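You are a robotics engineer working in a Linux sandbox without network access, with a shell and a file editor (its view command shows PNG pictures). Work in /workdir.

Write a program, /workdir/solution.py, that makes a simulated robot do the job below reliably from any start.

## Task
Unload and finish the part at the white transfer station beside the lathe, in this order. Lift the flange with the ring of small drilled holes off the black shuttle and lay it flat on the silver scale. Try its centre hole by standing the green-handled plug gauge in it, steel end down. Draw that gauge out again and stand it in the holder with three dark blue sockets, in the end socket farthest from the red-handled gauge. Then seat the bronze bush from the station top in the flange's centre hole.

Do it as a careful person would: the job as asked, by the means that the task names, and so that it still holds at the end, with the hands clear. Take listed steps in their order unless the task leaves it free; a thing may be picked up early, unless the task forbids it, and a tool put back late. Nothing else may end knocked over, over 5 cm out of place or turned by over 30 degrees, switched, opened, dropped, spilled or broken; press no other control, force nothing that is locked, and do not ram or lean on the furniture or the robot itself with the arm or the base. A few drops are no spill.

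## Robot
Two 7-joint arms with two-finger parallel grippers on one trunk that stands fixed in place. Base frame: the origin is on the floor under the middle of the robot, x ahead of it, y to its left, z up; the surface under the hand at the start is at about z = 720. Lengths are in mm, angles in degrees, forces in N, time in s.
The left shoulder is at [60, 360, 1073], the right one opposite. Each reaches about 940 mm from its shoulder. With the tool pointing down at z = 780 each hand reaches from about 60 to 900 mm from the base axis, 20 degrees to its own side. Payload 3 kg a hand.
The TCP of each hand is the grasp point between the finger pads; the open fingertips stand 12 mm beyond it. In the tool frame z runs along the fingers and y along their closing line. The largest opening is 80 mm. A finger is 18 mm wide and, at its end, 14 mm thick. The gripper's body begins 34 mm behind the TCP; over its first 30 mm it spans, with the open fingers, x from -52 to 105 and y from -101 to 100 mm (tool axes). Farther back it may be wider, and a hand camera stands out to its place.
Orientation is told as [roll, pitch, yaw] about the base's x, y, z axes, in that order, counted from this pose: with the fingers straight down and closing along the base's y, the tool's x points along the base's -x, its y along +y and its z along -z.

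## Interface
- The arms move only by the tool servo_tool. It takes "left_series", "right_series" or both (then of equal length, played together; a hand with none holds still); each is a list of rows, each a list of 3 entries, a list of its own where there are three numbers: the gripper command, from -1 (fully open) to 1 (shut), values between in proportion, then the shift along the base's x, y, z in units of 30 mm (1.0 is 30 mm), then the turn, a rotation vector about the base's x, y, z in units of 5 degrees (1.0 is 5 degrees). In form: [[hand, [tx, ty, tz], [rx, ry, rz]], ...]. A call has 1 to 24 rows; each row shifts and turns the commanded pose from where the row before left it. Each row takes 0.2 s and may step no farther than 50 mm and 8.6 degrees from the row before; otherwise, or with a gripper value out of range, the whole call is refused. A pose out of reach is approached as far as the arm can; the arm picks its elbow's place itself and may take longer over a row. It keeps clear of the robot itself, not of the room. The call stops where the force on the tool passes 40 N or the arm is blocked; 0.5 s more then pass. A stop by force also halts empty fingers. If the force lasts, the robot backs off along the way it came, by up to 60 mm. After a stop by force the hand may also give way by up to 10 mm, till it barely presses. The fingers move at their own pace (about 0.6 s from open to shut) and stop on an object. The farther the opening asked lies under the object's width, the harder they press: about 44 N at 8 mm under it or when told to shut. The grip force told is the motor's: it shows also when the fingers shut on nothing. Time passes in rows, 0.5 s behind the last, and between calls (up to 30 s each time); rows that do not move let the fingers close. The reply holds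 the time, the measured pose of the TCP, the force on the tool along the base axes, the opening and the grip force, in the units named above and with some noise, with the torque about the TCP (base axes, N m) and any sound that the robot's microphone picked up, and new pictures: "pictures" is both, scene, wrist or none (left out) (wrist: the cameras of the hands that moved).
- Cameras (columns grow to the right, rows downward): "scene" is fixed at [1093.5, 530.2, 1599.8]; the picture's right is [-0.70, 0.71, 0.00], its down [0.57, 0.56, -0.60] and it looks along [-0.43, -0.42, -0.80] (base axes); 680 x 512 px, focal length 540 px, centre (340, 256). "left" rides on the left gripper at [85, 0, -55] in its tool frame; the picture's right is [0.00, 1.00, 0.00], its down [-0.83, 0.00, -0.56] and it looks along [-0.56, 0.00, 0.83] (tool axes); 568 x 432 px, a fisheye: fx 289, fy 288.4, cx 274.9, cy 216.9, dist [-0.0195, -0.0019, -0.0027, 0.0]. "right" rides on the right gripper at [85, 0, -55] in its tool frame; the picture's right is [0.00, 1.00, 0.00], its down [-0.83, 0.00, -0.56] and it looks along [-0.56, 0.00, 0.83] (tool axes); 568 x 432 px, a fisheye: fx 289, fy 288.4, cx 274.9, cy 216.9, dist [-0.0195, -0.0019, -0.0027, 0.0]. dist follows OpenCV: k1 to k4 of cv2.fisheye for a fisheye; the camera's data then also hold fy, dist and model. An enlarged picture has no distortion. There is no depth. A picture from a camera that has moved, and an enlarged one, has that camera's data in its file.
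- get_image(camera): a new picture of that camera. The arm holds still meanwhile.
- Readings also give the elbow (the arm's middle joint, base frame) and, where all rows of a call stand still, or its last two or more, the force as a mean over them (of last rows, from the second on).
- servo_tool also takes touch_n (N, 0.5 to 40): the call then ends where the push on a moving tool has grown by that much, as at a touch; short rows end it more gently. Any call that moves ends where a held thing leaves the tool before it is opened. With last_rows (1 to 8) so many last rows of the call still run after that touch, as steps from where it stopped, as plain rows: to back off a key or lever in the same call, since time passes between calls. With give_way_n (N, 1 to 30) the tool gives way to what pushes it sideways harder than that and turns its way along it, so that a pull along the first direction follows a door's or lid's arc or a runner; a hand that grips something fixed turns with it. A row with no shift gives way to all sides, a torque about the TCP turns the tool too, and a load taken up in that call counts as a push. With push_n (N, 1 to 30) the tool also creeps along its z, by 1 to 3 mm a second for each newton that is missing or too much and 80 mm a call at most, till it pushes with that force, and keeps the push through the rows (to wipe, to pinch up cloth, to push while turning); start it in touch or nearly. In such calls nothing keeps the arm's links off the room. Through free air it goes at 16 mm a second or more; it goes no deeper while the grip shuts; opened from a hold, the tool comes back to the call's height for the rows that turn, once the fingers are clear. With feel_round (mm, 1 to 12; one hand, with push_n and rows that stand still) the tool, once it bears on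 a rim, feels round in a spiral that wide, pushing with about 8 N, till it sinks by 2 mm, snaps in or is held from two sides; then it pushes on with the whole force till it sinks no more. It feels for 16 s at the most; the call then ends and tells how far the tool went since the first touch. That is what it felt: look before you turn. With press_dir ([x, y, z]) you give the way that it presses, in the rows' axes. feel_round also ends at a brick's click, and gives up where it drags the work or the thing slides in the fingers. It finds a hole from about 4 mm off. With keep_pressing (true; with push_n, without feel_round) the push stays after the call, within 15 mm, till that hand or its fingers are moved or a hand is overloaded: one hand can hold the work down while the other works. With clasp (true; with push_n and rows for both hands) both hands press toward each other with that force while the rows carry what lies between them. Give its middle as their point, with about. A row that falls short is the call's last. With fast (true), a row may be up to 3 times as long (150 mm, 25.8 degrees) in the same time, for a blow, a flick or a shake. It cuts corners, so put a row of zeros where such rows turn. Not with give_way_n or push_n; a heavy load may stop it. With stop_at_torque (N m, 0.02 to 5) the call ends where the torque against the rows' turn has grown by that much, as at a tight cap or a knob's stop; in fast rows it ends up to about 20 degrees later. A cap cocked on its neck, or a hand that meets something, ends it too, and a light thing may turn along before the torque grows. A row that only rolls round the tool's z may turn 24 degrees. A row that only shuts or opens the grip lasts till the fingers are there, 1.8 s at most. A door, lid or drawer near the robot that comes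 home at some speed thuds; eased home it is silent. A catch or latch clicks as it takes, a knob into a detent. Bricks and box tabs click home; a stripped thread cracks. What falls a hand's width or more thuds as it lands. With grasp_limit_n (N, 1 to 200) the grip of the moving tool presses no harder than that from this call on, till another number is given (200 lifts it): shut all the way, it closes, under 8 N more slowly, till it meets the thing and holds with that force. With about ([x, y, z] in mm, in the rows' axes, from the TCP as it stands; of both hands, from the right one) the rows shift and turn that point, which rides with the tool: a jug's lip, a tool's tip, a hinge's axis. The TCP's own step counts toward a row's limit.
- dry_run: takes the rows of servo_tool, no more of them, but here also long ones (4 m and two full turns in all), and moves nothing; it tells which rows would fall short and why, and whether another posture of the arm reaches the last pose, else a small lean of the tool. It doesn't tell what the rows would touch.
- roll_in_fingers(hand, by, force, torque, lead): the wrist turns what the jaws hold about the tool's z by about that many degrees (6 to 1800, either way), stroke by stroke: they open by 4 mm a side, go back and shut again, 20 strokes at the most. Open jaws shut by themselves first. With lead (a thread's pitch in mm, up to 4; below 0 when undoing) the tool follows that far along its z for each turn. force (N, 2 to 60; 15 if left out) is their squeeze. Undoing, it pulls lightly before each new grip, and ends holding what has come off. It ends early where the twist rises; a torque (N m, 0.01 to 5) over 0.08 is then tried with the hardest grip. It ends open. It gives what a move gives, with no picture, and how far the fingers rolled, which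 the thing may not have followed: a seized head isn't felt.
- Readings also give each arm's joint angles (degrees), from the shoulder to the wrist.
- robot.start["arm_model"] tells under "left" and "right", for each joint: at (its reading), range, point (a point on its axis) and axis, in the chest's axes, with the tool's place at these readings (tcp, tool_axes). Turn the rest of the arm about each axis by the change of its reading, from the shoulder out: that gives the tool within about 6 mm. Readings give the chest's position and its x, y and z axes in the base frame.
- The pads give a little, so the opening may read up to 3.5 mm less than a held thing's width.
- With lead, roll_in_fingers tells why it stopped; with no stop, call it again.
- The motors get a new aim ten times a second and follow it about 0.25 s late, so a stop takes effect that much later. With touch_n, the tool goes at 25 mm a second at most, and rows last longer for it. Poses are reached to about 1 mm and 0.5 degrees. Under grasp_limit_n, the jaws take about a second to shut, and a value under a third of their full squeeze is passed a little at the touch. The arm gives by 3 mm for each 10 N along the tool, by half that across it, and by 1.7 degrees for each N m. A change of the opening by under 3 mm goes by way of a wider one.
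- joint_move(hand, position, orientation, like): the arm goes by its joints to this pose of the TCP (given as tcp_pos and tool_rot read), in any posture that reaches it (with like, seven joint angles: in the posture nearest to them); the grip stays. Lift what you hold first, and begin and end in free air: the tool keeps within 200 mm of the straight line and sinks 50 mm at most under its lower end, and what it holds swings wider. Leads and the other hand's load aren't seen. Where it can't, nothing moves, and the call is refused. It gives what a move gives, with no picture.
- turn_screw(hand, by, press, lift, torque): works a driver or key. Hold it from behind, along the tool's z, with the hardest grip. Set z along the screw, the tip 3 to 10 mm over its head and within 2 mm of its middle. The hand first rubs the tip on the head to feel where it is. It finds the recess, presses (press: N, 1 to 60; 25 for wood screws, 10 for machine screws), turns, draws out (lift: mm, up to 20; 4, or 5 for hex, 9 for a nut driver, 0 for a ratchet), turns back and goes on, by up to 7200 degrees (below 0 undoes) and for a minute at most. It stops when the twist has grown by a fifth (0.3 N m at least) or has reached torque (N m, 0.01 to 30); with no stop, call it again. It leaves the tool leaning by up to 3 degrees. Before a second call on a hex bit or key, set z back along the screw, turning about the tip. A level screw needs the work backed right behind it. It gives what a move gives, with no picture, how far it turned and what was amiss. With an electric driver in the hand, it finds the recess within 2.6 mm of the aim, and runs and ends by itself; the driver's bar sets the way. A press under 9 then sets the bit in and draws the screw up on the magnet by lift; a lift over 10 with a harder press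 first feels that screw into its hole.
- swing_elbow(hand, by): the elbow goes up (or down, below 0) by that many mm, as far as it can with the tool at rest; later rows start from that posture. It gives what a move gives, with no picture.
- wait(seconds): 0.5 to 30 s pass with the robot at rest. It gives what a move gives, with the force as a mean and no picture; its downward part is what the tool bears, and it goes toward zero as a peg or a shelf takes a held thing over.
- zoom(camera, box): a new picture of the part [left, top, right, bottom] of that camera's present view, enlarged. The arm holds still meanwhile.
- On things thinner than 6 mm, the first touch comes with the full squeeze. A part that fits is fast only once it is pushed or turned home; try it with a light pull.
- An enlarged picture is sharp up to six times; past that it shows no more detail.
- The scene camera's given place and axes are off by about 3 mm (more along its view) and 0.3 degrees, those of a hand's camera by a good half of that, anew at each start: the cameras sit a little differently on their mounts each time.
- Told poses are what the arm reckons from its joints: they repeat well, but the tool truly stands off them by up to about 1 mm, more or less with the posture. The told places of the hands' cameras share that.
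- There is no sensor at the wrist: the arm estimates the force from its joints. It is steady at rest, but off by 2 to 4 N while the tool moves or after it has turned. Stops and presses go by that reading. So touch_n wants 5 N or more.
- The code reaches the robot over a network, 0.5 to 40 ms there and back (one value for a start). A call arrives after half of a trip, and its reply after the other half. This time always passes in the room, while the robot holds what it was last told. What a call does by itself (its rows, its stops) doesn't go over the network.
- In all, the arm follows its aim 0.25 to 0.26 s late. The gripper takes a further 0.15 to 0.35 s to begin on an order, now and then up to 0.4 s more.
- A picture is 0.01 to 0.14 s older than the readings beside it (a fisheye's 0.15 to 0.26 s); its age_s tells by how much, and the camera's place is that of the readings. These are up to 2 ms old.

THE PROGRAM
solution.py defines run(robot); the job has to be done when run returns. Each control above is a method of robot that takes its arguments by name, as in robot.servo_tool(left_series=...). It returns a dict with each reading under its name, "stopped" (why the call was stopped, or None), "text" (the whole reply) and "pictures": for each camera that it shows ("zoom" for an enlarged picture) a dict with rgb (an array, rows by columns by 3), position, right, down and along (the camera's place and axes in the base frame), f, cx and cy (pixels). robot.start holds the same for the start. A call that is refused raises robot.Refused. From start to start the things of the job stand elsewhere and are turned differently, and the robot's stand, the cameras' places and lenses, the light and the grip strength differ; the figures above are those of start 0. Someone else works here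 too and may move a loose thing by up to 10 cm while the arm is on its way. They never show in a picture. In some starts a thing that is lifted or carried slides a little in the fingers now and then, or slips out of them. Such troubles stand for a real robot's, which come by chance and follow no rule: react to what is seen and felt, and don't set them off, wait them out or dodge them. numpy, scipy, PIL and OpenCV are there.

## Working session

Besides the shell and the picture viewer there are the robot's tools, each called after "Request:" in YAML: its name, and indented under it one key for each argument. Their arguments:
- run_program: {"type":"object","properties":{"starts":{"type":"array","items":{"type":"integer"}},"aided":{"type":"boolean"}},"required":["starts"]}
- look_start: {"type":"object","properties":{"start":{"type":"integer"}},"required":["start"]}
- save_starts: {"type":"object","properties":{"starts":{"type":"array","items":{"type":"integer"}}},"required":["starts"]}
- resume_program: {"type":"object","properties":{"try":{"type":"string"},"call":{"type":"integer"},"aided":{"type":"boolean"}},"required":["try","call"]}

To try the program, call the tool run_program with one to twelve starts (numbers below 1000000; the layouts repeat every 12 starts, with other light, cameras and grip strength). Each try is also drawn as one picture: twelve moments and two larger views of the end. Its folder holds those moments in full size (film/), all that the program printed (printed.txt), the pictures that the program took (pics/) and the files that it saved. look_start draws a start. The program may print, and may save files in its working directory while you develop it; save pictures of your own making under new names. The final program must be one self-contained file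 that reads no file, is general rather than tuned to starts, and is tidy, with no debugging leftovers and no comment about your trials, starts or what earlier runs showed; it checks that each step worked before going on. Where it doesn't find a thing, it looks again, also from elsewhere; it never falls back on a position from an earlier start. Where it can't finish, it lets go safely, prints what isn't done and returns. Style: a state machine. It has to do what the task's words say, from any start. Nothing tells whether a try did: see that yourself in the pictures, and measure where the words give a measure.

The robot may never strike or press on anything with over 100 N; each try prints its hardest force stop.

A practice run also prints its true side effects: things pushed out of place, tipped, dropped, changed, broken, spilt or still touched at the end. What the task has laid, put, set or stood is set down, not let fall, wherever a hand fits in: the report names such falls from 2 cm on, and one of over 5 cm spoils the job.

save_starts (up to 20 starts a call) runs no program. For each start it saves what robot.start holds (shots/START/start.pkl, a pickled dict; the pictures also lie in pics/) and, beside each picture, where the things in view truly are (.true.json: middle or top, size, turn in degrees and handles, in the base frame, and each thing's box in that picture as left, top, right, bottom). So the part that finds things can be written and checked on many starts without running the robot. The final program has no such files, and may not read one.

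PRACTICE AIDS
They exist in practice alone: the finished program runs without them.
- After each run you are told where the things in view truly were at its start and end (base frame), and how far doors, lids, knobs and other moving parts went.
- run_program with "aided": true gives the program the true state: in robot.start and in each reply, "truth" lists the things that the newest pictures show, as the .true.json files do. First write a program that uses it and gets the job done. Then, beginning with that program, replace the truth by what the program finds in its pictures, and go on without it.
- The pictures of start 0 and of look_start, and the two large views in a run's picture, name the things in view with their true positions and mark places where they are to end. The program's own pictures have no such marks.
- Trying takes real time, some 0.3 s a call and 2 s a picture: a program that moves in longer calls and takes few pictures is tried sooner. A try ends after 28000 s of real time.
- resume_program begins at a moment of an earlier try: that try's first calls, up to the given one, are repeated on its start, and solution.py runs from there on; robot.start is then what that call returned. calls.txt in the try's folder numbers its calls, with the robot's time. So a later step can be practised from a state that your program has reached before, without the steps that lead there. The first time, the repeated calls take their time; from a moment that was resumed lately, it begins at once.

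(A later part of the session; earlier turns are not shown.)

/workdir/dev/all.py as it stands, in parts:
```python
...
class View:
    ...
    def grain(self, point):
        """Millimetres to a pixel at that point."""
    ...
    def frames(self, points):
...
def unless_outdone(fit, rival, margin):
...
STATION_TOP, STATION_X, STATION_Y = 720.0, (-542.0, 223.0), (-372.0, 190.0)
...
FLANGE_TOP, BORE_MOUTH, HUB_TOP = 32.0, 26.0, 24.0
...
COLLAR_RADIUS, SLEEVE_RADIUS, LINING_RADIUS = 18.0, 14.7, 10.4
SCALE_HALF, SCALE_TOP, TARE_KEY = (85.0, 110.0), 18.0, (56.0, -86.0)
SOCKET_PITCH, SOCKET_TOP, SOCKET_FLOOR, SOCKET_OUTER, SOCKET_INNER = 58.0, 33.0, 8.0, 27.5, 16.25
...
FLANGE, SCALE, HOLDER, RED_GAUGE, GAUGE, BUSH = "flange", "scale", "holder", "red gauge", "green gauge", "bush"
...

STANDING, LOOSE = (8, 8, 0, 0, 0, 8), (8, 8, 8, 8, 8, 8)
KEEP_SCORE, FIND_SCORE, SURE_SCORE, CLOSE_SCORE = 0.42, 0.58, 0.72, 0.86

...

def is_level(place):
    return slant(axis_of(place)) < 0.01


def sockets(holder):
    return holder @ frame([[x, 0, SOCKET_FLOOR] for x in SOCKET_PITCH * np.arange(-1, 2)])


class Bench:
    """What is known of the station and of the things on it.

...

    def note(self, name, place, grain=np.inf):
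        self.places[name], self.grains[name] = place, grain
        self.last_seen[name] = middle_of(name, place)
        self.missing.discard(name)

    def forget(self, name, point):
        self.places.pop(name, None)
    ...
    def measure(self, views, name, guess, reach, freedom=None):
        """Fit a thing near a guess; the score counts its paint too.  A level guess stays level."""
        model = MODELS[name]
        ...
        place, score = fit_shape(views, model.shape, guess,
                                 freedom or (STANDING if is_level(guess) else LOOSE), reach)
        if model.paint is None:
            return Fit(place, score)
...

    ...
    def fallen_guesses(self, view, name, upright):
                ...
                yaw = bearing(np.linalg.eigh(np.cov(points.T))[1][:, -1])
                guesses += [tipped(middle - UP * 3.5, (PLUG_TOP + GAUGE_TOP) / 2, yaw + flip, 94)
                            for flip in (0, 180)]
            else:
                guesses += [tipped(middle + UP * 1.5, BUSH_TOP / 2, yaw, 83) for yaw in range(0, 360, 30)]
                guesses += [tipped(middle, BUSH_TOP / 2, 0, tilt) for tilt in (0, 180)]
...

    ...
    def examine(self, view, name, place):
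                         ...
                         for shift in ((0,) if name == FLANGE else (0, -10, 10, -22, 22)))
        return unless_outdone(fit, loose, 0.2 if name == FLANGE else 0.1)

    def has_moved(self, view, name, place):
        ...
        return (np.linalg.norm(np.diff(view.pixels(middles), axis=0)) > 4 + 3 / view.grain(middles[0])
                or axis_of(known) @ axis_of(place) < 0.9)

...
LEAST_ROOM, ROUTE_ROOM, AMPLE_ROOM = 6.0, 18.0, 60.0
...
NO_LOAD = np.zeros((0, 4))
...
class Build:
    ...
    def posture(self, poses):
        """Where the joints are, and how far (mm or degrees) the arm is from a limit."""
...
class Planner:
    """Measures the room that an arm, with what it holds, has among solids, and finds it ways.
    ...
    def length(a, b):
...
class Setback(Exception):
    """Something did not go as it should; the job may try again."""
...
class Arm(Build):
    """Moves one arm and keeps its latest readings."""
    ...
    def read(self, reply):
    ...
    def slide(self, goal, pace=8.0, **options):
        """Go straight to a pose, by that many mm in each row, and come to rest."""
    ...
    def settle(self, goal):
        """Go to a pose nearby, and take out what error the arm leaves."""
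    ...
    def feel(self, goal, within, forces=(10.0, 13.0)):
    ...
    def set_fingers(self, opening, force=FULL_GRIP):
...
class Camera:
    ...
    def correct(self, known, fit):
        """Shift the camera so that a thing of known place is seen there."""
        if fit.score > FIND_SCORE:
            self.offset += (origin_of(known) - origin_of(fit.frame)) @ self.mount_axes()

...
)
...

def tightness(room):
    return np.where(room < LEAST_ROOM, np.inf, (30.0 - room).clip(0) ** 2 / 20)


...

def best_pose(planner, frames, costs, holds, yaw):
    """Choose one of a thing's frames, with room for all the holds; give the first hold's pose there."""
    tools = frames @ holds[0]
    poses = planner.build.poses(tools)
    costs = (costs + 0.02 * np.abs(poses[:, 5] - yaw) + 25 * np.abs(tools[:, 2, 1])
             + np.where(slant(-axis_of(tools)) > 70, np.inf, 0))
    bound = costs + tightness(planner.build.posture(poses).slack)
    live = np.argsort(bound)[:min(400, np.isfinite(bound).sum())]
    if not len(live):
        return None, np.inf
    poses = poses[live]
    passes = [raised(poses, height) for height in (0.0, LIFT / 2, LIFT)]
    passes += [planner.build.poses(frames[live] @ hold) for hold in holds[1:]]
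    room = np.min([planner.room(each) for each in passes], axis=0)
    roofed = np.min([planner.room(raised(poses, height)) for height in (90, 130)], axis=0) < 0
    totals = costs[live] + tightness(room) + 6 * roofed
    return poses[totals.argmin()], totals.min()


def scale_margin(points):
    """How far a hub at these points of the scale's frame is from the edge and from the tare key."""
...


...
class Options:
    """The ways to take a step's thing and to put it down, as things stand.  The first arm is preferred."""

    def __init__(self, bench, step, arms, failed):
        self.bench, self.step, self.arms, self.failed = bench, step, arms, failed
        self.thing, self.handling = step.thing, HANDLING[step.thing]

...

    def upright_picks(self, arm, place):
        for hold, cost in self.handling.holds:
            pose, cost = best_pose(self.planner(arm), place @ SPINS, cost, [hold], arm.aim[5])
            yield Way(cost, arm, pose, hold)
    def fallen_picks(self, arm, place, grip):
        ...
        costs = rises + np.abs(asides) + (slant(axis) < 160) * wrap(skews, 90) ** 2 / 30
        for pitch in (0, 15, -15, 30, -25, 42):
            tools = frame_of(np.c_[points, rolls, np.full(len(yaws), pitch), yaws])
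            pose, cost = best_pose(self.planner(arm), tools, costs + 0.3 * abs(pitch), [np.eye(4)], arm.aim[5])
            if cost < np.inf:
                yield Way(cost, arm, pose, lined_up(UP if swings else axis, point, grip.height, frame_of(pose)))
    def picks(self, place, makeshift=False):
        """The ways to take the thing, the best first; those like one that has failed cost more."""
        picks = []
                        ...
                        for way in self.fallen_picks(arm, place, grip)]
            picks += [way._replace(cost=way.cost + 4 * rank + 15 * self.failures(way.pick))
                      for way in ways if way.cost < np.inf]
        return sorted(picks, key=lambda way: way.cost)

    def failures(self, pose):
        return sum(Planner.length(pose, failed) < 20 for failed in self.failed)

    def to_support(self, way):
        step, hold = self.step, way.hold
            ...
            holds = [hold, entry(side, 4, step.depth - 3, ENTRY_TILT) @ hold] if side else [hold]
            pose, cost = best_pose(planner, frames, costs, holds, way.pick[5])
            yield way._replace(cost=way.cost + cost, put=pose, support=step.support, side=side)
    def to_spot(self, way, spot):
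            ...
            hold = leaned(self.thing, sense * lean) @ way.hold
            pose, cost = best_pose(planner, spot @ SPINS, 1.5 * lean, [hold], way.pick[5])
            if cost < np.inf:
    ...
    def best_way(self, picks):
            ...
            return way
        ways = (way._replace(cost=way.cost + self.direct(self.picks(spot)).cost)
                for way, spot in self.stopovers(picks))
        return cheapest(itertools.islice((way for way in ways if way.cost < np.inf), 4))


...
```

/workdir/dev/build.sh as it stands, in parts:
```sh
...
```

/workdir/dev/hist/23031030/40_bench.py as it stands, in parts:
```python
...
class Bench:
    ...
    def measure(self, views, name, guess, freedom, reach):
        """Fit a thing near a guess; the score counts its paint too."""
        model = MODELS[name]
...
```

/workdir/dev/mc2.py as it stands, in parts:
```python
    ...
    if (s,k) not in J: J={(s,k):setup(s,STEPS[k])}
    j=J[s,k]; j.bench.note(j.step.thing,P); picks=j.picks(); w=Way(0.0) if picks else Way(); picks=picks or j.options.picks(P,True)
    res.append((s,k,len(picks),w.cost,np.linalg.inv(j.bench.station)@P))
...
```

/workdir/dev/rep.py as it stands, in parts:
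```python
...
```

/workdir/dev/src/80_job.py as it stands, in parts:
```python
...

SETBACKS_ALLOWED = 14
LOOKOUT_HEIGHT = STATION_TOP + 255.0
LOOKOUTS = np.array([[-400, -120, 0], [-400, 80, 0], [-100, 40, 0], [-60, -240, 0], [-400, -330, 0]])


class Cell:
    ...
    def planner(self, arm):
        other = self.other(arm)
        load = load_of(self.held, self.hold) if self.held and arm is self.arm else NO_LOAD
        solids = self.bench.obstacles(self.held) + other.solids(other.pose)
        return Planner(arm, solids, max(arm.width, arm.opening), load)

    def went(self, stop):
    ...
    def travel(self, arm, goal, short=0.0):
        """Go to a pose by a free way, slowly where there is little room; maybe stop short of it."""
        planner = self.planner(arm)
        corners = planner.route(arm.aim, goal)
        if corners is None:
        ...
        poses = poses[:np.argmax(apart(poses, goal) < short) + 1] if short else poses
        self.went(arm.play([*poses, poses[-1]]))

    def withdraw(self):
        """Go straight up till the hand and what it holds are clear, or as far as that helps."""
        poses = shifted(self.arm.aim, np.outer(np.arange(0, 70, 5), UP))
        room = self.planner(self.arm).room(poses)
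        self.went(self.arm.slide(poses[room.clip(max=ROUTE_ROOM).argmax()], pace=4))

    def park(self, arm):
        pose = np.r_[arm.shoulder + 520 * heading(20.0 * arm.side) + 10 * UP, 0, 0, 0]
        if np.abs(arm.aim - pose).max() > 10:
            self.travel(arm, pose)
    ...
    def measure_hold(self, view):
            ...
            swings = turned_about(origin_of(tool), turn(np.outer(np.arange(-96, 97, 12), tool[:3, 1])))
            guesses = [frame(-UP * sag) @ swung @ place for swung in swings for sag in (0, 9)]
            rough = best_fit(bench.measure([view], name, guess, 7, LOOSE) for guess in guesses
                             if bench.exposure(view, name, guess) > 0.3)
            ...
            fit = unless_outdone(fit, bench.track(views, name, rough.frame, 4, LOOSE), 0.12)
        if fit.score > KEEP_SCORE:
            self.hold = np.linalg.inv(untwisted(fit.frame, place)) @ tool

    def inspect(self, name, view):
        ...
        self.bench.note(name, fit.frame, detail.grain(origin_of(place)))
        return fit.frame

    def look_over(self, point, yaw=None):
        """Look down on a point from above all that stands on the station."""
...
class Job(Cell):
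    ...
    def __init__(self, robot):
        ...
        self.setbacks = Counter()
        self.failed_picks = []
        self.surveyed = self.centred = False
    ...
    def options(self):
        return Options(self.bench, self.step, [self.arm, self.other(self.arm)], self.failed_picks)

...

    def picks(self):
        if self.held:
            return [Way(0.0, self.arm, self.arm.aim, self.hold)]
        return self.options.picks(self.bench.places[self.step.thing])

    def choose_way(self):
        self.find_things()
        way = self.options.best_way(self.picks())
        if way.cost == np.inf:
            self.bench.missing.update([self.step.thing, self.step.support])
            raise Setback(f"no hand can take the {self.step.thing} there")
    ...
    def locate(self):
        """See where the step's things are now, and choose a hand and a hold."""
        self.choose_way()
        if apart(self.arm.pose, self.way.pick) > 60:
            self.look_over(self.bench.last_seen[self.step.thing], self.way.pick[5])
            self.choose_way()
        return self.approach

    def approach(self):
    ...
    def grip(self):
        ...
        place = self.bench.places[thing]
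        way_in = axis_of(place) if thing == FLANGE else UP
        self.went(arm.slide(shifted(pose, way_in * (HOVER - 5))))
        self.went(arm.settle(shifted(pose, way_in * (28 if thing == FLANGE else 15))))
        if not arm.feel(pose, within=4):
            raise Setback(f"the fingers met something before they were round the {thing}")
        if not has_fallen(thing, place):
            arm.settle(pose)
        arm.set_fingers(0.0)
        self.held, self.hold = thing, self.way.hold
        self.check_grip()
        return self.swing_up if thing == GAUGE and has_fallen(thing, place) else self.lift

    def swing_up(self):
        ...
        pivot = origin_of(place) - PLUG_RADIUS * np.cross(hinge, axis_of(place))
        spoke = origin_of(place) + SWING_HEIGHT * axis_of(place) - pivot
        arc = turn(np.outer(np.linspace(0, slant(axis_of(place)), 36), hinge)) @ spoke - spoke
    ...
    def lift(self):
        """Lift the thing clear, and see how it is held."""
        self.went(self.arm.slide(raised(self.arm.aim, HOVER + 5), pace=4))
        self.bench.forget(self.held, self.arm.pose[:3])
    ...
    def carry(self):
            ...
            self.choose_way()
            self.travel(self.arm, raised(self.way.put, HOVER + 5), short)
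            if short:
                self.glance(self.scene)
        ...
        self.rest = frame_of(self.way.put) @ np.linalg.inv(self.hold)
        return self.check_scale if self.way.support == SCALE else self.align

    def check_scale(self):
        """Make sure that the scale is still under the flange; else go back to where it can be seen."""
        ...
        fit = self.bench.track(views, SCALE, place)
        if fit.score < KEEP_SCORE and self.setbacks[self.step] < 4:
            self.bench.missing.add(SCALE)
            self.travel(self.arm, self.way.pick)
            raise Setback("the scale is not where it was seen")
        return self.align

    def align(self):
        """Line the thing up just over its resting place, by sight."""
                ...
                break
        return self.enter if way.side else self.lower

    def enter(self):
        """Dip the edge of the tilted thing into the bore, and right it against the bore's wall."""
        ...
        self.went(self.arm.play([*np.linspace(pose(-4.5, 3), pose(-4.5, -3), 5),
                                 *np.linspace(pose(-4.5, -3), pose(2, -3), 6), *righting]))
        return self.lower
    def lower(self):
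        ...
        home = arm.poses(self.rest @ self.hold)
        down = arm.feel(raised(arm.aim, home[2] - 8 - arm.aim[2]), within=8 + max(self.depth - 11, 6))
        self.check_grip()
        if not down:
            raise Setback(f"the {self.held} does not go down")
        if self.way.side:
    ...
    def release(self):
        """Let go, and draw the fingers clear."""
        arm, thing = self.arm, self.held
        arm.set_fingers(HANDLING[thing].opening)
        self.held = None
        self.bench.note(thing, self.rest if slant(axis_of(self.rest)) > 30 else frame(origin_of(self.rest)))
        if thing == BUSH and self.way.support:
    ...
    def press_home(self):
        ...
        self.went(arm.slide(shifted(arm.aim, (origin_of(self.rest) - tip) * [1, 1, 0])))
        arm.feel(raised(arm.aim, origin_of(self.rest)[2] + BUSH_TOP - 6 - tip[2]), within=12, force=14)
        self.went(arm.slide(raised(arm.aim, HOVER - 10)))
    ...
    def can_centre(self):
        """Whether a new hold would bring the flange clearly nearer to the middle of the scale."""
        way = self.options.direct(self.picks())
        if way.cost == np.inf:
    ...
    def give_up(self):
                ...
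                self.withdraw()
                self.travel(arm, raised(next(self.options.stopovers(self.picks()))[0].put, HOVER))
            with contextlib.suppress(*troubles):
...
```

View /workdir/dev/a.png

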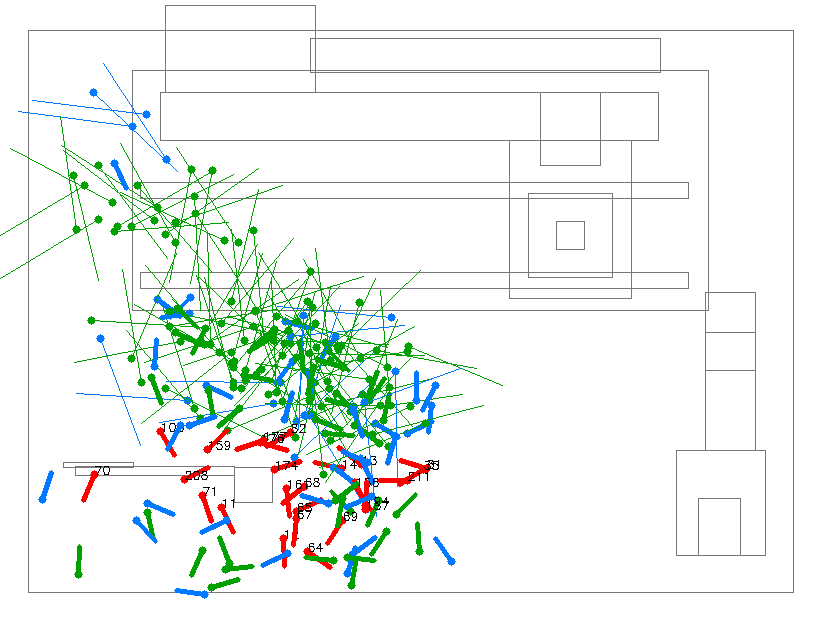

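```bash
cd /workdir/dev; python3 - <<'E'
from rep import rep
rep(70,'''def best_pose(planner, frames, costs, holds, yaw):
    """Choose one of a thing's frames, with room for all the holds; give the first hold's pose there."""
    tools = frames @ holds[0]
    poses = planner.build.poses(tools)
    costs = (costs + 0.02 * np.abs(poses[:, 5] - yaw) + 25 * np.abs(tools[:, 2, 1])
             + np.where(slant(-axis_of(tools)) > 70, np.inf, 0))
    bound = costs + tightness(planner.build.posture(poses).slack)
    live = np.argsort(bound)[:min(400, np.isfinite(bound).sum())]
    if not len(live):
        return None, np.inf
    poses = poses[live]
    passes = [raised(poses, height) for height in (0.0, LIFT / 2, LIFT)]
    passes += [planner.build.poses(frames[live] @ hold) for hold in holds[1:]]
    room = np.min([planner.room(each) for each in passes], axis=0)
    roofed = np.min([planner.room(raised(poses, height)) for height in (90, 130)], axis=0) < 0
    totals = costs[live] + tightness(room) + 6 * roofed
    return poses[totals.argmin()], totals.min()


''','',
'''    def upright_picks(self''','''    def best_pose(self, planner, frames, costs, holds, yaw):
        """Choose one of a thing's frames, with room for all the holds; give the first hold's pose there."""
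        tools = frames @ holds[0]
        poses = planner.build.poses(tools)
        costs = (costs + 0.02 * np.abs(poses[:, 5] - yaw) + 25 * np.abs(tools[:, 2, 1])
                 + sum(20 * (planner.length(poses, pose) < 20) for pose in self.failed)
                 + np.where(slant(-axis_of(tools)) > 70, np.inf, 0))
        bound = costs + tightness(planner.build.posture(poses).slack)
        live = np.argsort(bound)[:min(500, np.isfinite(bound).sum())]
        live = live[planner.room(poses[live]) >= LEAST_ROOM] if len(live) else live
        if not len(live):
            return None, np.inf
        poses = poses[live]
        passes = [raised(poses, height) for height in (0.0, LIFT / 2, LIFT)]
        passes += [planner.build.poses(frames[live] @ hold) for hold in holds[1:]]
        room = np.min([planner.room(each) for each in passes], axis=0)
        roofed = np.min([planner.room(raised(poses, height)) for height in (90, 130)], axis=0) < 0
        totals = costs[live] + tightness(room) + 6 * roofed
        return poses[totals.argmin()], totals.min()

    def upright_picks(self''',
'pose, cost = best_pose(self.planner(arm), place @','pose, cost = self.best_pose(self.planner(arm), place @',
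'''pose, cost = best_pose(self.planner(arm), tools, costs + 0.3 * abs(pitch), [np.eye(4)], arm.aim[5])
            if cost < np.inf:''','''pose, cost = self.best_pose(planner, tools, costs + 0.3 * abs(pitch), [np.eye(4)], arm.aim[5])
            if cost < (np.inf if grip.makeshift else 60):''',
'''        for pitch in (0, 15, -15, 30, -25, 42):''','''        planner = self.planner(arm)
        for pitch in (0, 15, -15, 30, -25, 42):''',
'pose, cost = best_pose(planner, frames,','pose, cost = self.best_pose(planner, frames,',
'pose, cost = best_pose(planner, spot','pose, cost = self.best_pose(planner, spot',
'''the best first; those like one that has failed cost more."""''','''the best first."""''',
'''way.cost + 4 * rank + 15 * self.failures(way.pick))
                      for way''','''way.cost + 4 * rank) for way''',
'''    def failures(self, pose):
        return sum(Planner.length(pose, failed) < 20 for failed in self.failed)

''','',
'''    """The ways to take a step's thing and to put it down, as things stand. The first arm is preferred."""
''','''    """The ways to take a step's thing and to put it down, as things stand.

    The first arm is preferred, and poses near those that have failed are not.
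    """
''',
'''        ways = (way._replace(cost=way.cost + self.direct(self.picks(spot)).cost)
                for way, spot in self.stopovers(picks))
        return cheapest(itertools.islice((way for way in ways if way.cost < np.inf), 4))
''','''        ways = (way._replace(cost=way.cost + self.onward_cost(way, spot)) for way, spot in self.stopovers(picks[:14]))
        return cheapest(itertools.islice((way for way in ways if way.cost < np.inf), 4))

    def onward_cost(self, way, spot):
        rest = resting_place(way)
        cost = cheapest(self.picks(rest)).cost if has_fallen(self.thing, rest) else 0.0
        return cost + self.direct(self.picks(spot)).cost if cost < np.inf else cost

    def way_from(self, place):
        way = self.best_way(self.picks(place))
        if way.cost == np.inf and has_fallen(self.thing, place):
            return self.best_way(self.picks(place, makeshift=True))
        return way
''',
'''def tightness(room):''','''def resting_place(way):
    """Where the thing comes to rest when it is let go."""
    place = frame_of(way.put) @ np.linalg.inv(way.hold)
    return place if slant(axis_of(place)) > 40 else frame(origin_of(place))


def tightness(room):''')

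rep(40,'''STANDING, LOOSE = (8, 8, 0, 0, 0, 8), (8, 8, 8, 8, 8, 8)
''','''STANDING, LYING, LOOSE = (8, 8, 0, 0, 0, 8), (0, 8, 8, 20, 0, 0), (8, 8, 8, 8, 8, 8)
''',
'''def is_level(place):
    return slant(axis_of(place)) < 0.01
''','''def is_level(place):
    return abs(wrap(slant(axis_of(place)), 180)) < 0.01


def freedom_of(name, place):
    """How a thing at rest may be off its place without leaving the surface under it."""
    if name == BUSH and abs(slant(axis_of(place)) - BUSH_LIE) < 3:
        return LYING
    return STANDING if is_level(place) else LOOSE
''',
'''guess,
                                 freedom or (STANDING if is_level(guess) else LOOSE), reach)''','''guess, freedom or freedom_of(name, guess), reach)''',
'''; the score counts its paint too.  A level guess stays level."""''','''; the score counts its paint too."""''',
'yaw + flip, 94)','yaw + flip, GAUGE_LIE)','BUSH_TOP / 2, yaw, 83)','BUSH_TOP / 2, yaw, BUSH_LIE)',
'''        return unless_outdone(fit, loose, 0.2 if name == FLANGE else 0.1)
''','''        return unless_outdone(fit, loose, 0.2 if name == FLANGE else 0.1)
''',
'''    def note(self, name, place, grain=np.inf):
''','''    def note(self, name, place, grain=np.inf):
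        """Take note of a place.  A flange that is nearly flat on the scale is flat on it."""
        gap = origin_of(place)[2] - STATION_TOP - SCALE_TOP
        if name == FLANGE and slant(axis_of(place)) < 4 and abs(gap) < 4:
            place = frame(origin_of(place) + BORE_MOUTH * (axis_of(place) - UP) - gap * UP)
''',
'''                or axis_of(known) @ axis_of(place) < 0.9)''','''                or (axis_of(known) @ axis_of(place) < 0.9 and view.grain(middles[0]) < 1.3))''')
rep(30,'''SCALE_HALF, SCALE_TOP''','''GAUGE_LIE, BUSH_LIE = 94.0, 83.0                    # their tilts when they lie on their sides
SCALE_HALF, SCALE_TOP''')

rep(80,'''        load = load_of(self.held, self.hold) if self.held and arm is self.arm else NO_LOAD
''','''        load = load_of(self.held, self.hold) if self.held and arm is self.arm else NO_LOAD
        if self.held == GAUGE:
            load = np.vstack([load, load + [0, 0, SAG_ROOM, 0]])
''',
'''SETBACKS_ALLOWED = 14
''','''SETBACKS_ALLOWED = 14
SAG_ROOM = 12.0
# The fingers have little play round the flange; these shifts, round it and outward, are tried in turn.
FLANGE_SHIFTS = np.array([(0, -0.4), (0, -1.6), (2, -1.2), (-2, -1.2), (0, 1.2), (3.5, -1), (-3.5, -1), (0, -3)])
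''',
'''        self.went(arm.play([*poses, poses[-1]]))

    def withdraw(self):
        """Go straight up till the hand and what it holds are clear, or as far as that helps."""
        poses = shifted(self.arm.aim, np.outer(np.arange(0, 70, 5), UP))
        room = self.planner(self.arm).room(poses)
        self.went(self.arm.slide(poses[room.clip(max=ROUTE_ROOM).argmax()], pace=4))
''','''        self.went(arm.play([*poses, poses[-1]]))
        if np.abs(arm.pose - arm.aim).max() > 3:
            arm.aim = arm.pose

    def withdraw(self, enough=ROUTE_ROOM):
        """Go straight up till the hand and what it holds have enough room, or as far as that helps."""
        poses = shifted(self.arm.aim, np.outer(np.arange(0, 70, 5), UP))
        best = self.planner(self.arm).room(poses).clip(max=enough).argmax()
        if best:
            self.went(self.arm.slide(poses[best], pace=4))
''',
'''for swung in swings for sag in (0, 9)]''','''for swung in swings
                       for sag in ((0, 9, 18, 27) if name == GAUGE else (0, 9))]''',
'''        if fit.score > KEEP_SCORE:
            self.hold =''','''        if fit.score > FIND_SCORE:
            self.hold =''',
'''    def picks(self):
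        if self.held:
            return [Way(0.0, self.arm, self.arm.aim, self.hold)]
        return self.options.picks(self.bench.places[self.step.thing])

    def choose_way(self):
        self.find_things()
        way = self.options.best_way(self.picks())
        if way.cost == np.inf:
''','''    def in_hand(self):
        return [Way(0.0, self.arm, self.arm.aim, self.hold)]

    def best_way(self):
        self.find_things()
        if self.held:
            return self.options.best_way(self.in_hand())
        return self.options.way_from(self.bench.places[self.step.thing])

    def choose_way(self):
        way = self.best_way()
        if way.cost == np.inf:
''',
'''        self.choose_way()
        if apart(self.arm.pose, self.way.pick) > 60:
            self.look_over(self.bench.last_seen[self.step.thing], self.way.pick[5])
            self.choose_way()
        return self.approach
''','''        way = self.best_way()
        point = self.bench.last_seen[self.step.thing]
        if way.cost == np.inf:
            self.engage(self.nearer_arm(point))
            self.look_over(point, self.arm.aim[5] + 75 * (-1) ** self.setbacks[self.step])
        elif apart(way.arm.pose, way.pick) > 60:
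            self.engage(way.arm)
            self.look_over(point, way.pick[5])
        if self.step.support == FLANGE and not self.is_done(LAY_FLANGE):
            self.steps.insert(0, LAY_FLANGE)
            return self.verify
        self.choose_way()
        return self.approach
''',
'''        way_in = axis_of(place) if thing == FLANGE else UP
        self.went(arm.slide(shifted(pose, way_in * (HOVER - 5))))
        self.went(arm.settle(shifted(pose, way_in * (28 if thing == FLANGE else 15))))
        if not arm.feel(pose, within=4):
            raise Setback(f"the fingers met something before they were round the {thing}")
        if not has_fallen(thing, place):
            arm.settle(pose)
        arm.set_fingers(0.0)
        self.held, self.hold = thing, self.way.hold
        self.check_grip()
        return self.swing_up if thing == GAUGE and has_fallen(thing, place) else self.lift
''','''        way_in, goals = 25 * UP, [pose]
        if thing == FLANGE:
            way_in = 28 * axis_of(place)
            along = unit(np.cross(way_in, pose[:3] - origin_of(place)))
            goals = shifted(pose, FLANGE_SHIFTS @ [along, np.cross(along, axis_of(place))])
        self.failed_poses.append(pose)
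        self.went(arm.slide(shifted(pose, 1.4 * way_in)))
        for goal in goals:
            self.went(arm.settle(shifted(goal, way_in)))
            if arm.feel(goal, within=4):
                break
        else:
            raise Setback(f"the fingers met something before they were round the {thing}")
        arm.set_fingers(0.0)
        self.held, self.hold = thing, self.way.hold
        self.check_grip()
        self.failed_poses.pop()
        hanging = thing == GAUGE and slant(axis_of(self.held_place())) < 5
        return self.swing_up if hanging and has_fallen(thing, place) else self.lift
''',
'origin_of(place) + SWING_HEIGHT * axis_of(place) - pivot','arm.pose[:3] - 4 * UP - pivot',
'raised(self.arm.aim, HOVER + 5), pace=4','raised(self.arm.aim, LIFT), pace=4',
'''            self.travel(self.arm, raised(self.way.put, HOVER + 5), short)
''','''            self.withdraw(LEAST_ROOM)
            self.travel(self.arm, raised(self.way.put, LIFT), short)
''',
'''        return self.check_scale if self.way.support == SCALE else self.align
''','''        return self.align
''',
'''        return self.enter if way.side else self.lower
''','''        return self.check_scale if way.support == SCALE else self.enter if way.side else self.lower
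''',
'''        if fit.score < KEEP_SCORE and self.setbacks[self.step] < 4:
            self.bench.missing.add(SCALE)
''','''        if (fit.score < FIND_SCORE or apart(origin_of(fit.frame), origin_of(place)) > 8) and self.setbacks[self.step] < 4:
            self.bench.missing.add(SCALE)
            self.went(self.arm.slide(raised(self.way.put, LIFT)))
''',
'''            raise Setback("the scale is not where it was seen")
        return self.align
''','''            raise Setback("the scale is not where it was seen")
        return self.lower
''',
'''pose(2, -3), 6), *righting]))''','''pose(2, -3), 6), *righting, pose(2.7, -3, 0)]))''',
'''        down = arm.feel(raised(arm.aim, home[2] - 8 - arm.aim[2]), within=8 + max(self.depth - 11, 6))
        self.check_grip()
        if not down:
''','''        down = arm.feel(raised(arm.aim, home[2] - 8 - arm.aim[2]), within=8 + max(self.depth - 11, 6),
                        forces=(10, 14, 19))
        self.check_grip()
        if not down:
            self.failed_poses.append(self.way.put)
''',
'''        arm, thing = self.arm, self.held
        arm.set_fingers(''','''        arm, thing = self.arm, self.held
        if self.depth:
            self.went(arm.slide(raised(arm.aim, 1.5)))
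        arm.set_fingers(''',
'slant(axis_of(self.rest)) > 30','slant(axis_of(self.rest)) > 40',
'within=12, force=14)','within=8, forces=(14, 20))',
'way = self.options.direct(self.picks())','way = self.options.direct(self.options.picks(self.bench.places[FLANGE]))',
'self.options.stopovers(self.picks())','self.options.stopovers(self.in_hand())',
'], self.failed_picks)','], self.failed_poses)','self.failed_picks = []','self.failed_poses = []')
s=open('src/80_job.py').read()
a=s.index('    def check_scale'); b=s.index('    def align'); c=s.index('    def enter')
s=s[:a]+s[b:c]+s[a:b]+s[c:]
open('src/80_job.py','w').write(s)
E
cat > drop.py <<'E'

# ---- practice only: let go of things on the way
DROPS={GAUGE:2,BUSH:1}
_travel=Cell.travel; _play=Arm.play; _armed=[False]; _rng=[None]
def travel(self,arm,goal,short=0.0):
    if _rng[0] is None: _rng[0]=np.random.default_rng(int(time.time()))
    _armed[0]=bool(self.held and arm is self.arm and DROPS.get(self.held,0)>0 and not (self.step is TRY_BORE and DROPS[GAUGE]<2))
    try: return _travel(self,arm,goal,short)
    finally: _armed[0]=False
def play(self,poses,**o):
    if _armed[0] and len(poses)>4 and _rng[0].uniform()<0.7:
        _armed[0]=False; DROPS[JOB.held]-=1; k=int(_rng[0].integers(1,len(poses)-2))
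        stop=_play(self,poses[:k])
        if stop: return stop
        dbg('      INJECT drop of',JOB.held,'foot at',origin_of(JOB.held_place()))
        self.opening=min(80,self.width+6); _play(self,list(poses[k:k+2])+[poses[k+1]]*3); self.set_fingers(0.0)
        return 'the held thing left the tool'
    return _play(self,poses,**o)
Cell.travel=travel; Arm.play=play
E
sed -i 's/HOVER+5/LIFT/g' sim.py; sed -i 's/picks=j.picks();/picks=j.options.picks(P);/' mc2.py; python3 sim.py 0 3 7 11; bash build.sh drop.py
```

```text
layout 0
   flange left hold [52, 0] pick [843, 418, 802, 0, -15, -45] put [825, 165, 758, 0, 0, 75] 0 slack [33, 9] cost 85  off 30 0.3s
   green  left hold [0, 20] pick [605, -26, 812, 0, 20, 82] put [875, 152, 830, 0, 20, -190] -1 slack [23, 27] cost 13   0.3s
   green  left hold [0, 20] pick [875, 152, 830, 0, 20, -190] put [515, -51, 820, 0, 20, -95] 0 slack [27, 46] cost 2   0.1s
   bush right hold [0, 20] pick [744, -181, 751, 0, 20, -6] put [714, 64, 751, 0, 20, 170] 0 slack [22, 23] cost 41 SPOT  2.1s
   bush left hold [0, 20] pick [714, 64, 751, 0, 20, 60] put [875, 152, 770, 0, 20, -190] -1 slack [42, 18] cost 22   0.4s
layout 3
   flange left hold [52, 0] pick [807, 383, 802, 0, -15, -45] put [815, 121, 758, 0, 0, 68] 0 slack [26, 7] cost 56  off 13 0.5s
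   green  left hold [0, 20] pick [356, 23, 812, 0, 20, 10] put [862, 101, 830, 0, 20, -200] 1 slack [29, 25] cost 7   0.4s
   green  left hold [0, 20] pick [862, 101, 830, 0, 20, -200] put [480, -86, 820, 0, 20, -95] 0 slack [25, 48] cost 3   0.2s
   bush right hold [0, 35] pick [733, -176, 751, 0, 35, -63] put [657, 7, 751, 0, 35, 90] 0 slack [55, 19] cost 57 SPOT  2.7s
   bush left hold [0, 20] pick [657, 7, 751, 0, 20, 80] put [862, 101, 770, 0, 20, -200] -1 slack [25, 16] cost 27   0.7s
layout 7
   flange left hold [52, 0] pick [807, 383, 802, 0, -15, -45] put [828, 175, 758, 0, 0, 79] 0 slack [26, 9] cost 128  off 52 0.3s
   green  left hold [0, 20] pick [324, 58, 812, 0, 20, -6] put [878, 165, 830, 0, 20, -190] -1 slack [29, 27] cost 6   0.2s
   green  left hold [0, 20] pick [878, 165, 830, 0, 20, -190] put [468, -29, 820, 0, 20, -95] 0 slack [27, 41] cost 2   0.1s
   bush left hold [0, 28] pick [395, 19, 751, 0, 28, -146] put [878, 165, 770, 0, 28, -170] 1 slack [21, 17] cost 25   0.2s
layout 11
   flange left hold [-52, 0] pick [788, 150, 802, 0, -15, -90] put [726, -62, 758, 0, 0, -126] 0 slack [39, 11] cost 97  off 38 0.3s
   flange right hold [-52, 0] pick [767, -144, 758, 0, 0, 0] put [802, -167, 758, 0, 0, 4] 0 slack [37, 33] cost 4  off 0 0.7s
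   green  right hold [0, 20] pick [357, 186, 812, 0, 20, 1] put [798, -116, 830, 0, 20, -80] -1 slack [44, 34] cost 2   0.4s
   green  right hold [0, 20] pick [798, -116, 830, 0, 20, -80] put [360, 111, 820, 0, 20, 20] 0 slack [34, 45] cost 2   0.3s
   bush right hold [0, 48] pick [437, -166, 751, 0, 48, -79] put [550, -10, 751, 0, 48, 0] 0 slack [38, 39] cost 53 SPOT  1.6s
   bush right hold [0, 20] pick [550, -10, 751, 0, 20, 20] put [798, -116, 770, 0, 20, -80] -1 slack [47, 27] cost 6   0.4s
1983 ../solution.pyTraceback (most recent call last):
  File "<stdin>", line 2, in <module>
  File "/workdir/dev/rep.py", line 5, in rep
    assert s.count(a)==1,(s.count(a),a)
           ^^^^^^^^^^^^^
AssertionError: (0, '    """The ways to take a step\'s thing and to put it down, as things stand. The first arm is preferred."""\n')
```

```bash
ls -t /tmp/bash_jobs.*/ | head -3; d=$(ls -td /tmp/bash_jobs.*/* | sed -n 2p); ls -la $d
```

```text
f4c26113cfc0
total 128
drwxr-xr-x  8 agent agent  4096 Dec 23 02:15 .
drwxr-xr-x 22 root  root   4096 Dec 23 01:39 ..
drwxr-xr-x  2 agent agent  4096 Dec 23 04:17 __pycache__
drwxr-xr-x  4 agent agent  4096 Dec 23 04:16 dev
drwxr-xr-x  2 agent agent  4096 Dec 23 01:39 pics
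drwxr-xr-x 38 agent agent  4096 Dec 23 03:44 runs
drwxr-xr-x 22 agent agent  4096 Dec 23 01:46 shots
-rw-r--r--  1 agent agent 94716 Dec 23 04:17 solution.py
drwxr-xr-x  3 agent agent  4096 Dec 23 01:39 start0
```

```bash
cd /workdir/dev; cat > rep.py <<'E'
import glob,re
def rep(n,*pairs):
    p=glob.glob(f'/workdir/dev/src/{n}_*.py')[0]; s=open(p).read()
    for a,b in zip(pairs[::2],pairs[1::2]):
        if s.count(a)==1: s=s.replace(a,b); continue
        m=list(re.finditer(' +'.join(map(re.escape,re.split(' +',a))),s))
        if len(m)==1: s=s[:m[0].start()]+b+s[m[0].end():]
        else: print('MISS',len(m),repr(a[:90]))
    open(p,'w').write(s)
def between(n,a,b,new):
    """replace from marker a up to (not including) marker b"""
    p=glob.glob(f'/workdir/dev/src/{n}_*.py')[0]; s=open(p).read(); i=s.index(a); k=s.index(b,i+1) if b else len(s)
    open(p,'w').write(s[:i]+new+s[k:])
E
cat > p1.py <<'E'
from rep import *
between(70,'def best_pose(','def scale_margin','')
rep(70,
'''    def upright_picks(self''','''    def best_pose(self, planner, frames, costs, holds, yaw):
        """Choose one of a thing's frames, with room for all the holds; give the first hold's pose there."""
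        tools = frames @ holds[0]
        poses = planner.build.poses(tools)
        costs = (costs + 0.02 * np.abs(poses[:, 5] - yaw) + 25 * np.abs(tools[:, 2, 1])
                 + sum(20 * (planner.length(poses, pose) < 20) for pose in self.failed)
                 + np.where(slant(-axis_of(tools)) > 70, np.inf, 0))
        bound = costs + tightness(planner.build.posture(poses).slack)
        live = np.argsort(bound)[:min(500, np.isfinite(bound).sum())]
        live = live[planner.room(poses[live]) >= LEAST_ROOM] if len(live) else live
        if not len(live):
            return None, np.inf
        poses = poses[live]
        passes = [raised(poses, height) for height in (0.0, LIFT / 2, LIFT)]
        passes += [planner.build.poses(frames[live] @ hold) for hold in holds[1:]]
        room = np.min([planner.room(each) for each in passes], axis=0)
        roofed = np.min([planner.room(raised(poses, height)) for height in (90, 130)], axis=0) < 0
        totals = costs[live] + tightness(room) + 6 * roofed
        return poses[totals.argmin()], totals.min()

    def upright_picks(self''',
'pose, cost = best_pose(self.planner(arm), place @','pose, cost = self.best_pose(self.planner(arm), place @',
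'''pose, cost = best_pose(self.planner(arm), tools, costs + 0.3 * abs(pitch), [np.eye(4)], arm.aim[5])
            if cost < np.inf:''','''pose, cost = self.best_pose(planner, tools, costs + 0.3 * abs(pitch), [np.eye(4)], arm.aim[5])
            if cost < (np.inf if grip.makeshift else 60):''',
'''        for pitch in (0, 15, -15, 30, -25, 42):''','''        planner = self.planner(arm)
        for pitch in (0, 15, -15, 30, -25, 42):''',
'pose, cost = best_pose(planner, frames,','pose, cost = self.best_pose(planner, frames,',
'pose, cost = best_pose(planner, spot','pose, cost = self.best_pose(planner, spot',
'''the best first; those like one that has failed cost more."""''','''the best first."""''',
'''way.cost + 4 * rank + 15 * self.failures(way.pick))
                      for way''','''way.cost + 4 * rank) for way''',
'''    def failures(self, pose):
        return sum(Planner.length(pose, failed) < 20 for failed in self.failed)

''','',
'''    """The ways to take a step's thing and to put it down, as things stand. The first arm is preferred."""
''','''    """The ways to take a step's thing and to put it down, as things stand.

    The first arm is preferred, and poses near those that have failed are not.
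    """
''',
'''        ways = (way._replace(cost=way.cost + self.direct(self.picks(spot)).cost)
                for way, spot in self.stopovers(picks))
        return cheapest(itertools.islice((way for way in ways if way.cost < np.inf), 4))
''','''        ways = (way._replace(cost=way.cost + self.onward_cost(way, spot)) for way, spot in self.stopovers(picks[:14]))
        return cheapest(itertools.islice((way for way in ways if way.cost < np.inf), 4))

    def onward_cost(self, way, spot):
        rest = resting_place(way)
        cost = cheapest(self.picks(rest)).cost if has_fallen(self.thing, rest) else 0.0
        return cost + self.direct(self.picks(spot)).cost if cost < np.inf else cost

    def way_from(self, place):
        way = self.best_way(self.picks(place))
        if way.cost == np.inf and has_fallen(self.thing, place):
            return self.best_way(self.picks(place, makeshift=True))
        return way
''',
'''def tightness(room):''','''def resting_place(way):
    """Where the thing comes to rest when it is let go."""
    place = frame_of(way.put) @ np.linalg.inv(way.hold)
    return place if slant(axis_of(place)) > 40 else frame(origin_of(place))


def tightness(room):''')

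rep(40,'''STANDING, LOOSE = (8, 8, 0, 0, 0, 8), (8, 8, 8, 8, 8, 8)
''','''STANDING, LYING, LOOSE = (8, 8, 0, 0, 0, 8), (0, 8, 8, 20, 0, 0), (8, 8, 8, 8, 8, 8)
''',
'''def is_level(place):
    return slant(axis_of(place)) < 0.01
''','''def is_level(place):
    return abs(wrap(slant(axis_of(place)), 180)) < 0.01


def freedom_of(name, place):
    """How a thing at rest may be off its place without leaving the surface under it."""
    if name == BUSH and abs(slant(axis_of(place)) - BUSH_LIE) < 3:
        return LYING
    return STANDING if is_level(place) else LOOSE
''',
'''guess,
                                 freedom or (STANDING if is_level(guess) else LOOSE), reach)''','''guess, freedom or freedom_of(name, guess), reach)''',
'''; the score counts its paint too.  A level guess stays level."""''','''; the score counts its paint too."""''',
'yaw + flip, 94)','yaw + flip, GAUGE_LIE)','BUSH_TOP / 2, yaw, 83)','BUSH_TOP / 2, yaw, BUSH_LIE)',
'''    def note(self, name, place, grain=np.inf):
''','''    def note(self, name, place, grain=np.inf):
        """Take note of a place.  A flange that is nearly flat on the scale is flat on it."""
        gap = origin_of(place)[2] - STATION_TOP - SCALE_TOP
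        if name == FLANGE and slant(axis_of(place)) < 4 and abs(gap) < 4:
            place = frame(origin_of(place) + BORE_MOUTH * (axis_of(place) - UP) - gap * UP)
''',
'''                or axis_of(known) @ axis_of(place) < 0.9)''','''                or (axis_of(known) @ axis_of(place) < 0.9 and view.grain(middles[0]) < 1.3))''')
rep(30,'''SCALE_HALF, SCALE_TOP, TARE''','''GAUGE_LIE, BUSH_LIE = 94.0, 83.0                    # their tilts when they lie on their sides
SCALE_HALF, SCALE_TOP, TARE''')

rep(80,'''        load = load_of(self.held, self.hold) if self.held and arm is self.arm else NO_LOAD
''','''        load = load_of(self.held, self.hold) if self.held and arm is self.arm else NO_LOAD
        if self.held == GAUGE:
            load = np.vstack([load, load + [0, 0, SAG_ROOM, 0]])
''',
'''SETBACKS_ALLOWED = 14
''','''SETBACKS_ALLOWED = 14
SAG_ROOM = 12.0
# The fingers have little play round the flange; these shifts, round it and outward, are tried in turn.
FLANGE_SHIFTS = np.array([(0, -0.4), (0, -1.6), (2, -1.2), (-2, -1.2), (0, 1.2), (3.5, -1), (-3.5, -1), (0, -3)])
''',
'''        self.went(arm.play([*poses, poses[-1]]))

    def withdraw(self):
        """Go straight up till the hand and what it holds are clear, or as far as that helps."""
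        poses = shifted(self.arm.aim, np.outer(np.arange(0, 70, 5), UP))
        room = self.planner(self.arm).room(poses)
        self.went(self.arm.slide(poses[room.clip(max=ROUTE_ROOM).argmax()], pace=4))
''','''        self.went(arm.play([*poses, poses[-1]]))
        if np.abs(arm.pose - arm.aim).max() > 3:
            arm.aim = arm.pose

    def withdraw(self, enough=ROUTE_ROOM):
        """Go straight up till the hand and what it holds have enough room, or as far as that helps."""
        poses = shifted(self.arm.aim, np.outer(np.arange(0, 70, 5), UP))
        best = self.planner(self.arm).room(poses).clip(max=enough).argmax()
        if best:
            self.went(self.arm.slide(poses[best], pace=4))
''',
'''for swung in swings for sag in (0, 9)]''','''for swung in swings
                       for sag in ((0, 9, 18, 27) if name == GAUGE else (0, 9))]''',
'''        if fit.score > KEEP_SCORE:
            self.hold =''','''        if fit.score > FIND_SCORE:
            self.hold =''',
'''        return fit.frame

    def look_over''','''        return self.bench.places[name]

    def look_over''',
'''    def picks(self):
        if self.held:
            return [Way(0.0, self.arm, self.arm.aim, self.hold)]
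        return self.options.picks(self.bench.places[self.step.thing])

    def choose_way(self):
        self.find_things()
        way = self.options.best_way(self.picks())
        if way.cost == np.inf:
''','''    def in_hand(self):
        return [Way(0.0, self.arm, self.arm.aim, self.hold)]

    def best_way(self):
        self.find_things()
        if self.held:
            return self.options.best_way(self.in_hand())
        return self.options.way_from(self.bench.places[self.step.thing])

    def choose_way(self):
        way = self.best_way()
        if way.cost == np.inf:
''',
'''        self.choose_way()
        if apart(self.arm.pose, self.way.pick) > 60:
            self.look_over(self.bench.last_seen[self.step.thing], self.way.pick[5])
            self.choose_way()
        return self.approach
''','''        way = self.best_way()
        point = self.bench.last_seen[self.step.thing]
        if way.cost == np.inf:
            self.engage(self.nearer_arm(point))
            self.look_over(point, self.arm.aim[5] + 75 * (-1) ** self.setbacks[self.step])
        elif apart(way.arm.pose, way.pick) > 60:
            self.engage(way.arm)
            self.look_over(point, way.pick[5])
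        if self.step.support == FLANGE and not self.is_done(LAY_FLANGE):
            self.steps.insert(0, LAY_FLANGE)
            return self.retry(self.verify)
        self.choose_way()
        return self.approach
''',
'''        way_in = axis_of(place) if thing == FLANGE else UP
        self.went(arm.slide(shifted(pose, way_in * (HOVER - 5))))
        self.went(arm.settle(shifted(pose, way_in * (28 if thing == FLANGE else 15))))
        if not arm.feel(pose, within=4):
            raise Setback(f"the fingers met something before they were round the {thing}")
        if not has_fallen(thing, place):
            arm.settle(pose)
        arm.set_fingers(0.0)
        self.held, self.hold = thing, self.way.hold
        self.check_grip()
        return self.swing_up if thing == GAUGE and has_fallen(thing, place) else self.lift
''','''        way_in, goals = 25 * UP, [pose]
        if thing == FLANGE:
            way_in = 28 * axis_of(place)
            along = unit(np.cross(way_in, pose[:3] - origin_of(place)))
            goals = shifted(pose, FLANGE_SHIFTS @ [along, np.cross(along, axis_of(place))])
        self.failed_poses.append(pose)
        self.went(arm.slide(shifted(pose, 1.5 * way_in)))
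        for goal in goals:
            self.went(arm.settle(shifted(goal, way_in)))
            if arm.feel(goal, within=4):
                break
        else:
            raise Setback(f"the fingers met something before they were round the {thing}")
        arm.set_fingers(0.0)
        self.held, self.hold = thing, self.way.hold
        self.check_grip()
        self.failed_poses.pop()
        hanging = thing == GAUGE and slant(axis_of(self.held_place())) < 5
        return self.swing_up if hanging and has_fallen(thing, place) else self.lift
''',
'origin_of(place) + SWING_HEIGHT * axis_of(place) - pivot','arm.pose[:3] - 4 * UP - pivot',
'raised(self.arm.aim, HOVER + 5), pace=4','raised(self.arm.aim, LIFT), pace=4',
'''            self.travel(self.arm, raised(self.way.put, HOVER + 5), short)
''','''            self.withdraw(LEAST_ROOM)
            self.travel(self.arm, raised(self.way.put, LIFT), short)
''',
'''        return self.check_scale if self.way.support == SCALE else self.align
''','''        return self.align
''',
'''        return self.enter if way.side else self.lower
''','''        return self.check_scale if way.support == SCALE else self.enter if way.side else self.lower
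''',
'''        if fit.score < KEEP_SCORE and self.setbacks[self.step] < 4:
            self.bench.missing.add(SCALE)
''','''        there = fit.score > FIND_SCORE and apart(origin_of(fit.frame), origin_of(place)) < 8
        if not there and self.setbacks[self.step] < 4:
            self.bench.missing.add(SCALE)
            self.went(self.arm.slide(raised(self.way.put, LIFT)))
''',
'''            raise Setback("the scale is not where it was seen")
        return self.align
''','''            raise Setback("the scale is not where it was seen")
        return self.lower
''',
'''pose(2, -3), 6), *righting]))''','''pose(2, -3), 6), *righting, pose(2.7, -3, 0)]))''',
'''        down = arm.feel(raised(arm.aim, home[2] - 8 - arm.aim[2]), within=8 + max(self.depth - 11, 6))
        self.check_grip()
        if not down:
''','''        down = arm.feel(raised(arm.aim, home[2] - 8 - arm.aim[2]), within=8 + max(self.depth - 11, 6),
                        forces=(10, 14, 19))
        self.check_grip()
        if not down:
            self.failed_poses.append(self.way.put)
''',
'''        arm, thing = self.arm, self.held
        arm.set_fingers(''','''        arm, thing = self.arm, self.held
        if self.depth:
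            self.went(arm.slide(raised(arm.aim, 1.5)))
        arm.set_fingers(''',
'slant(axis_of(self.rest)) > 30','slant(axis_of(self.rest)) > 40',
'within=12, force=14)','within=8, forces=(14, 20))',
'way = self.options.direct(self.picks())','way = self.options.direct(self.options.picks(self.bench.places[FLANGE]))',
'self.options.stopovers(self.picks())','self.options.stopovers(self.in_hand())',
'], self.failed_picks)','], self.failed_poses)','self.failed_picks = []','self.failed_poses = []')
s=open('src/80_job.py').read()
a=s.index('    def check_scale'); b=s.index('    def align'); c=s.index('    def enter')
s=s[:a]+s[b:c]+s[a:b]+s[c:]
open('src/80_job.py','w').write(s)
E
python3 p1.py; python3 sim.py 0 11 | cut -c1-150; bash build.sh drop.py
cat > t31.py <<'E'
from off import *
for c in (91,98):
    j,v=getview('016_start30',c); j.went=lambda s:None; j.arm.play=lambda p:None; j.close_up=lambda v,n,p:v; t=time.time(); j.measure_hold(v); print(pose_of(j.hold),time.time()-t)
E
python3 t31.py
```

```text
layout 0
   flange left hold [52, 0] pick [843, 418, 802, 0, -15, -45] put [825, 165, 758, 0, 0, 75] 0 slack [33, 9] cost 85  off 30 0.6s
   green  left hold [0, 20] pick [605, -26, 812, 0, 20, 82] put [875, 152, 830, 0, 20, -190] -1 slack [23, 27] cost 13   0.4s
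   green  left hold [0, 20] pick [875, 152, 830, 0, 20, -190] put [515, -51, 820, 0, 20, -95] 0 slack [27, 46] cost 2   0.2s
   bush right hold [0, 20] pick [744, -181, 751, 0, 20, -6] put [714, 64, 751, 0, 20, 170] 0 slack [22, 23] cost 41 SPOT  1.6s
   bush left hold [0, 20] pick [714, 64, 751, 0, 20, 60] put [875, 152, 770, 0, 20, -190] -1 slack [42, 18] cost 22   0.3s
layout 11
   flange left hold [-52, 0] pick [788, 150, 802, 0, -15, -90] put [726, -62, 758, 0, 0, -126] 0 slack [39, 11] cost 97  off 38 0.4s
   flange right hold [-52, 0] pick [767, -144, 758, 0, 0, 0] put [802, -167, 758, 0, 0, 4] 0 slack [37, 33] cost 4  off 0 0.8s
   green  right hold [0, 20] pick [357, 186, 812, 0, 20, 1] put [798, -116, 830, 0, 20, -80] -1 slack [44, 34] cost 2   0.4s
   green  right hold [0, 20] pick [798, -116, 830, 0, 20, -80] put [360, 111, 820, 0, 20, 20] 0 slack [34, 45] cost 2   0.4s
   bush right hold [0, 48] pick [437, -166, 751, 0, 48, -79] put [550, -10, 751, 0, 48, 0] 0 slack [38, 39] cost 53 SPOT  2.2s
   bush right hold [0, 20] pick [550, -10, 751, 0, 20, 20] put [798, -116, 770, 0, 20, -80] -1 slack [47, 27] cost 6   0.5s
2046 ../solution.py
[  5.4  -0.8 113.3   0.3  23.4   0.1] 4.675840139389038
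[ 6.3 -1.2 87.8  0.4 25.5  0.2] 4.464480876922607
```

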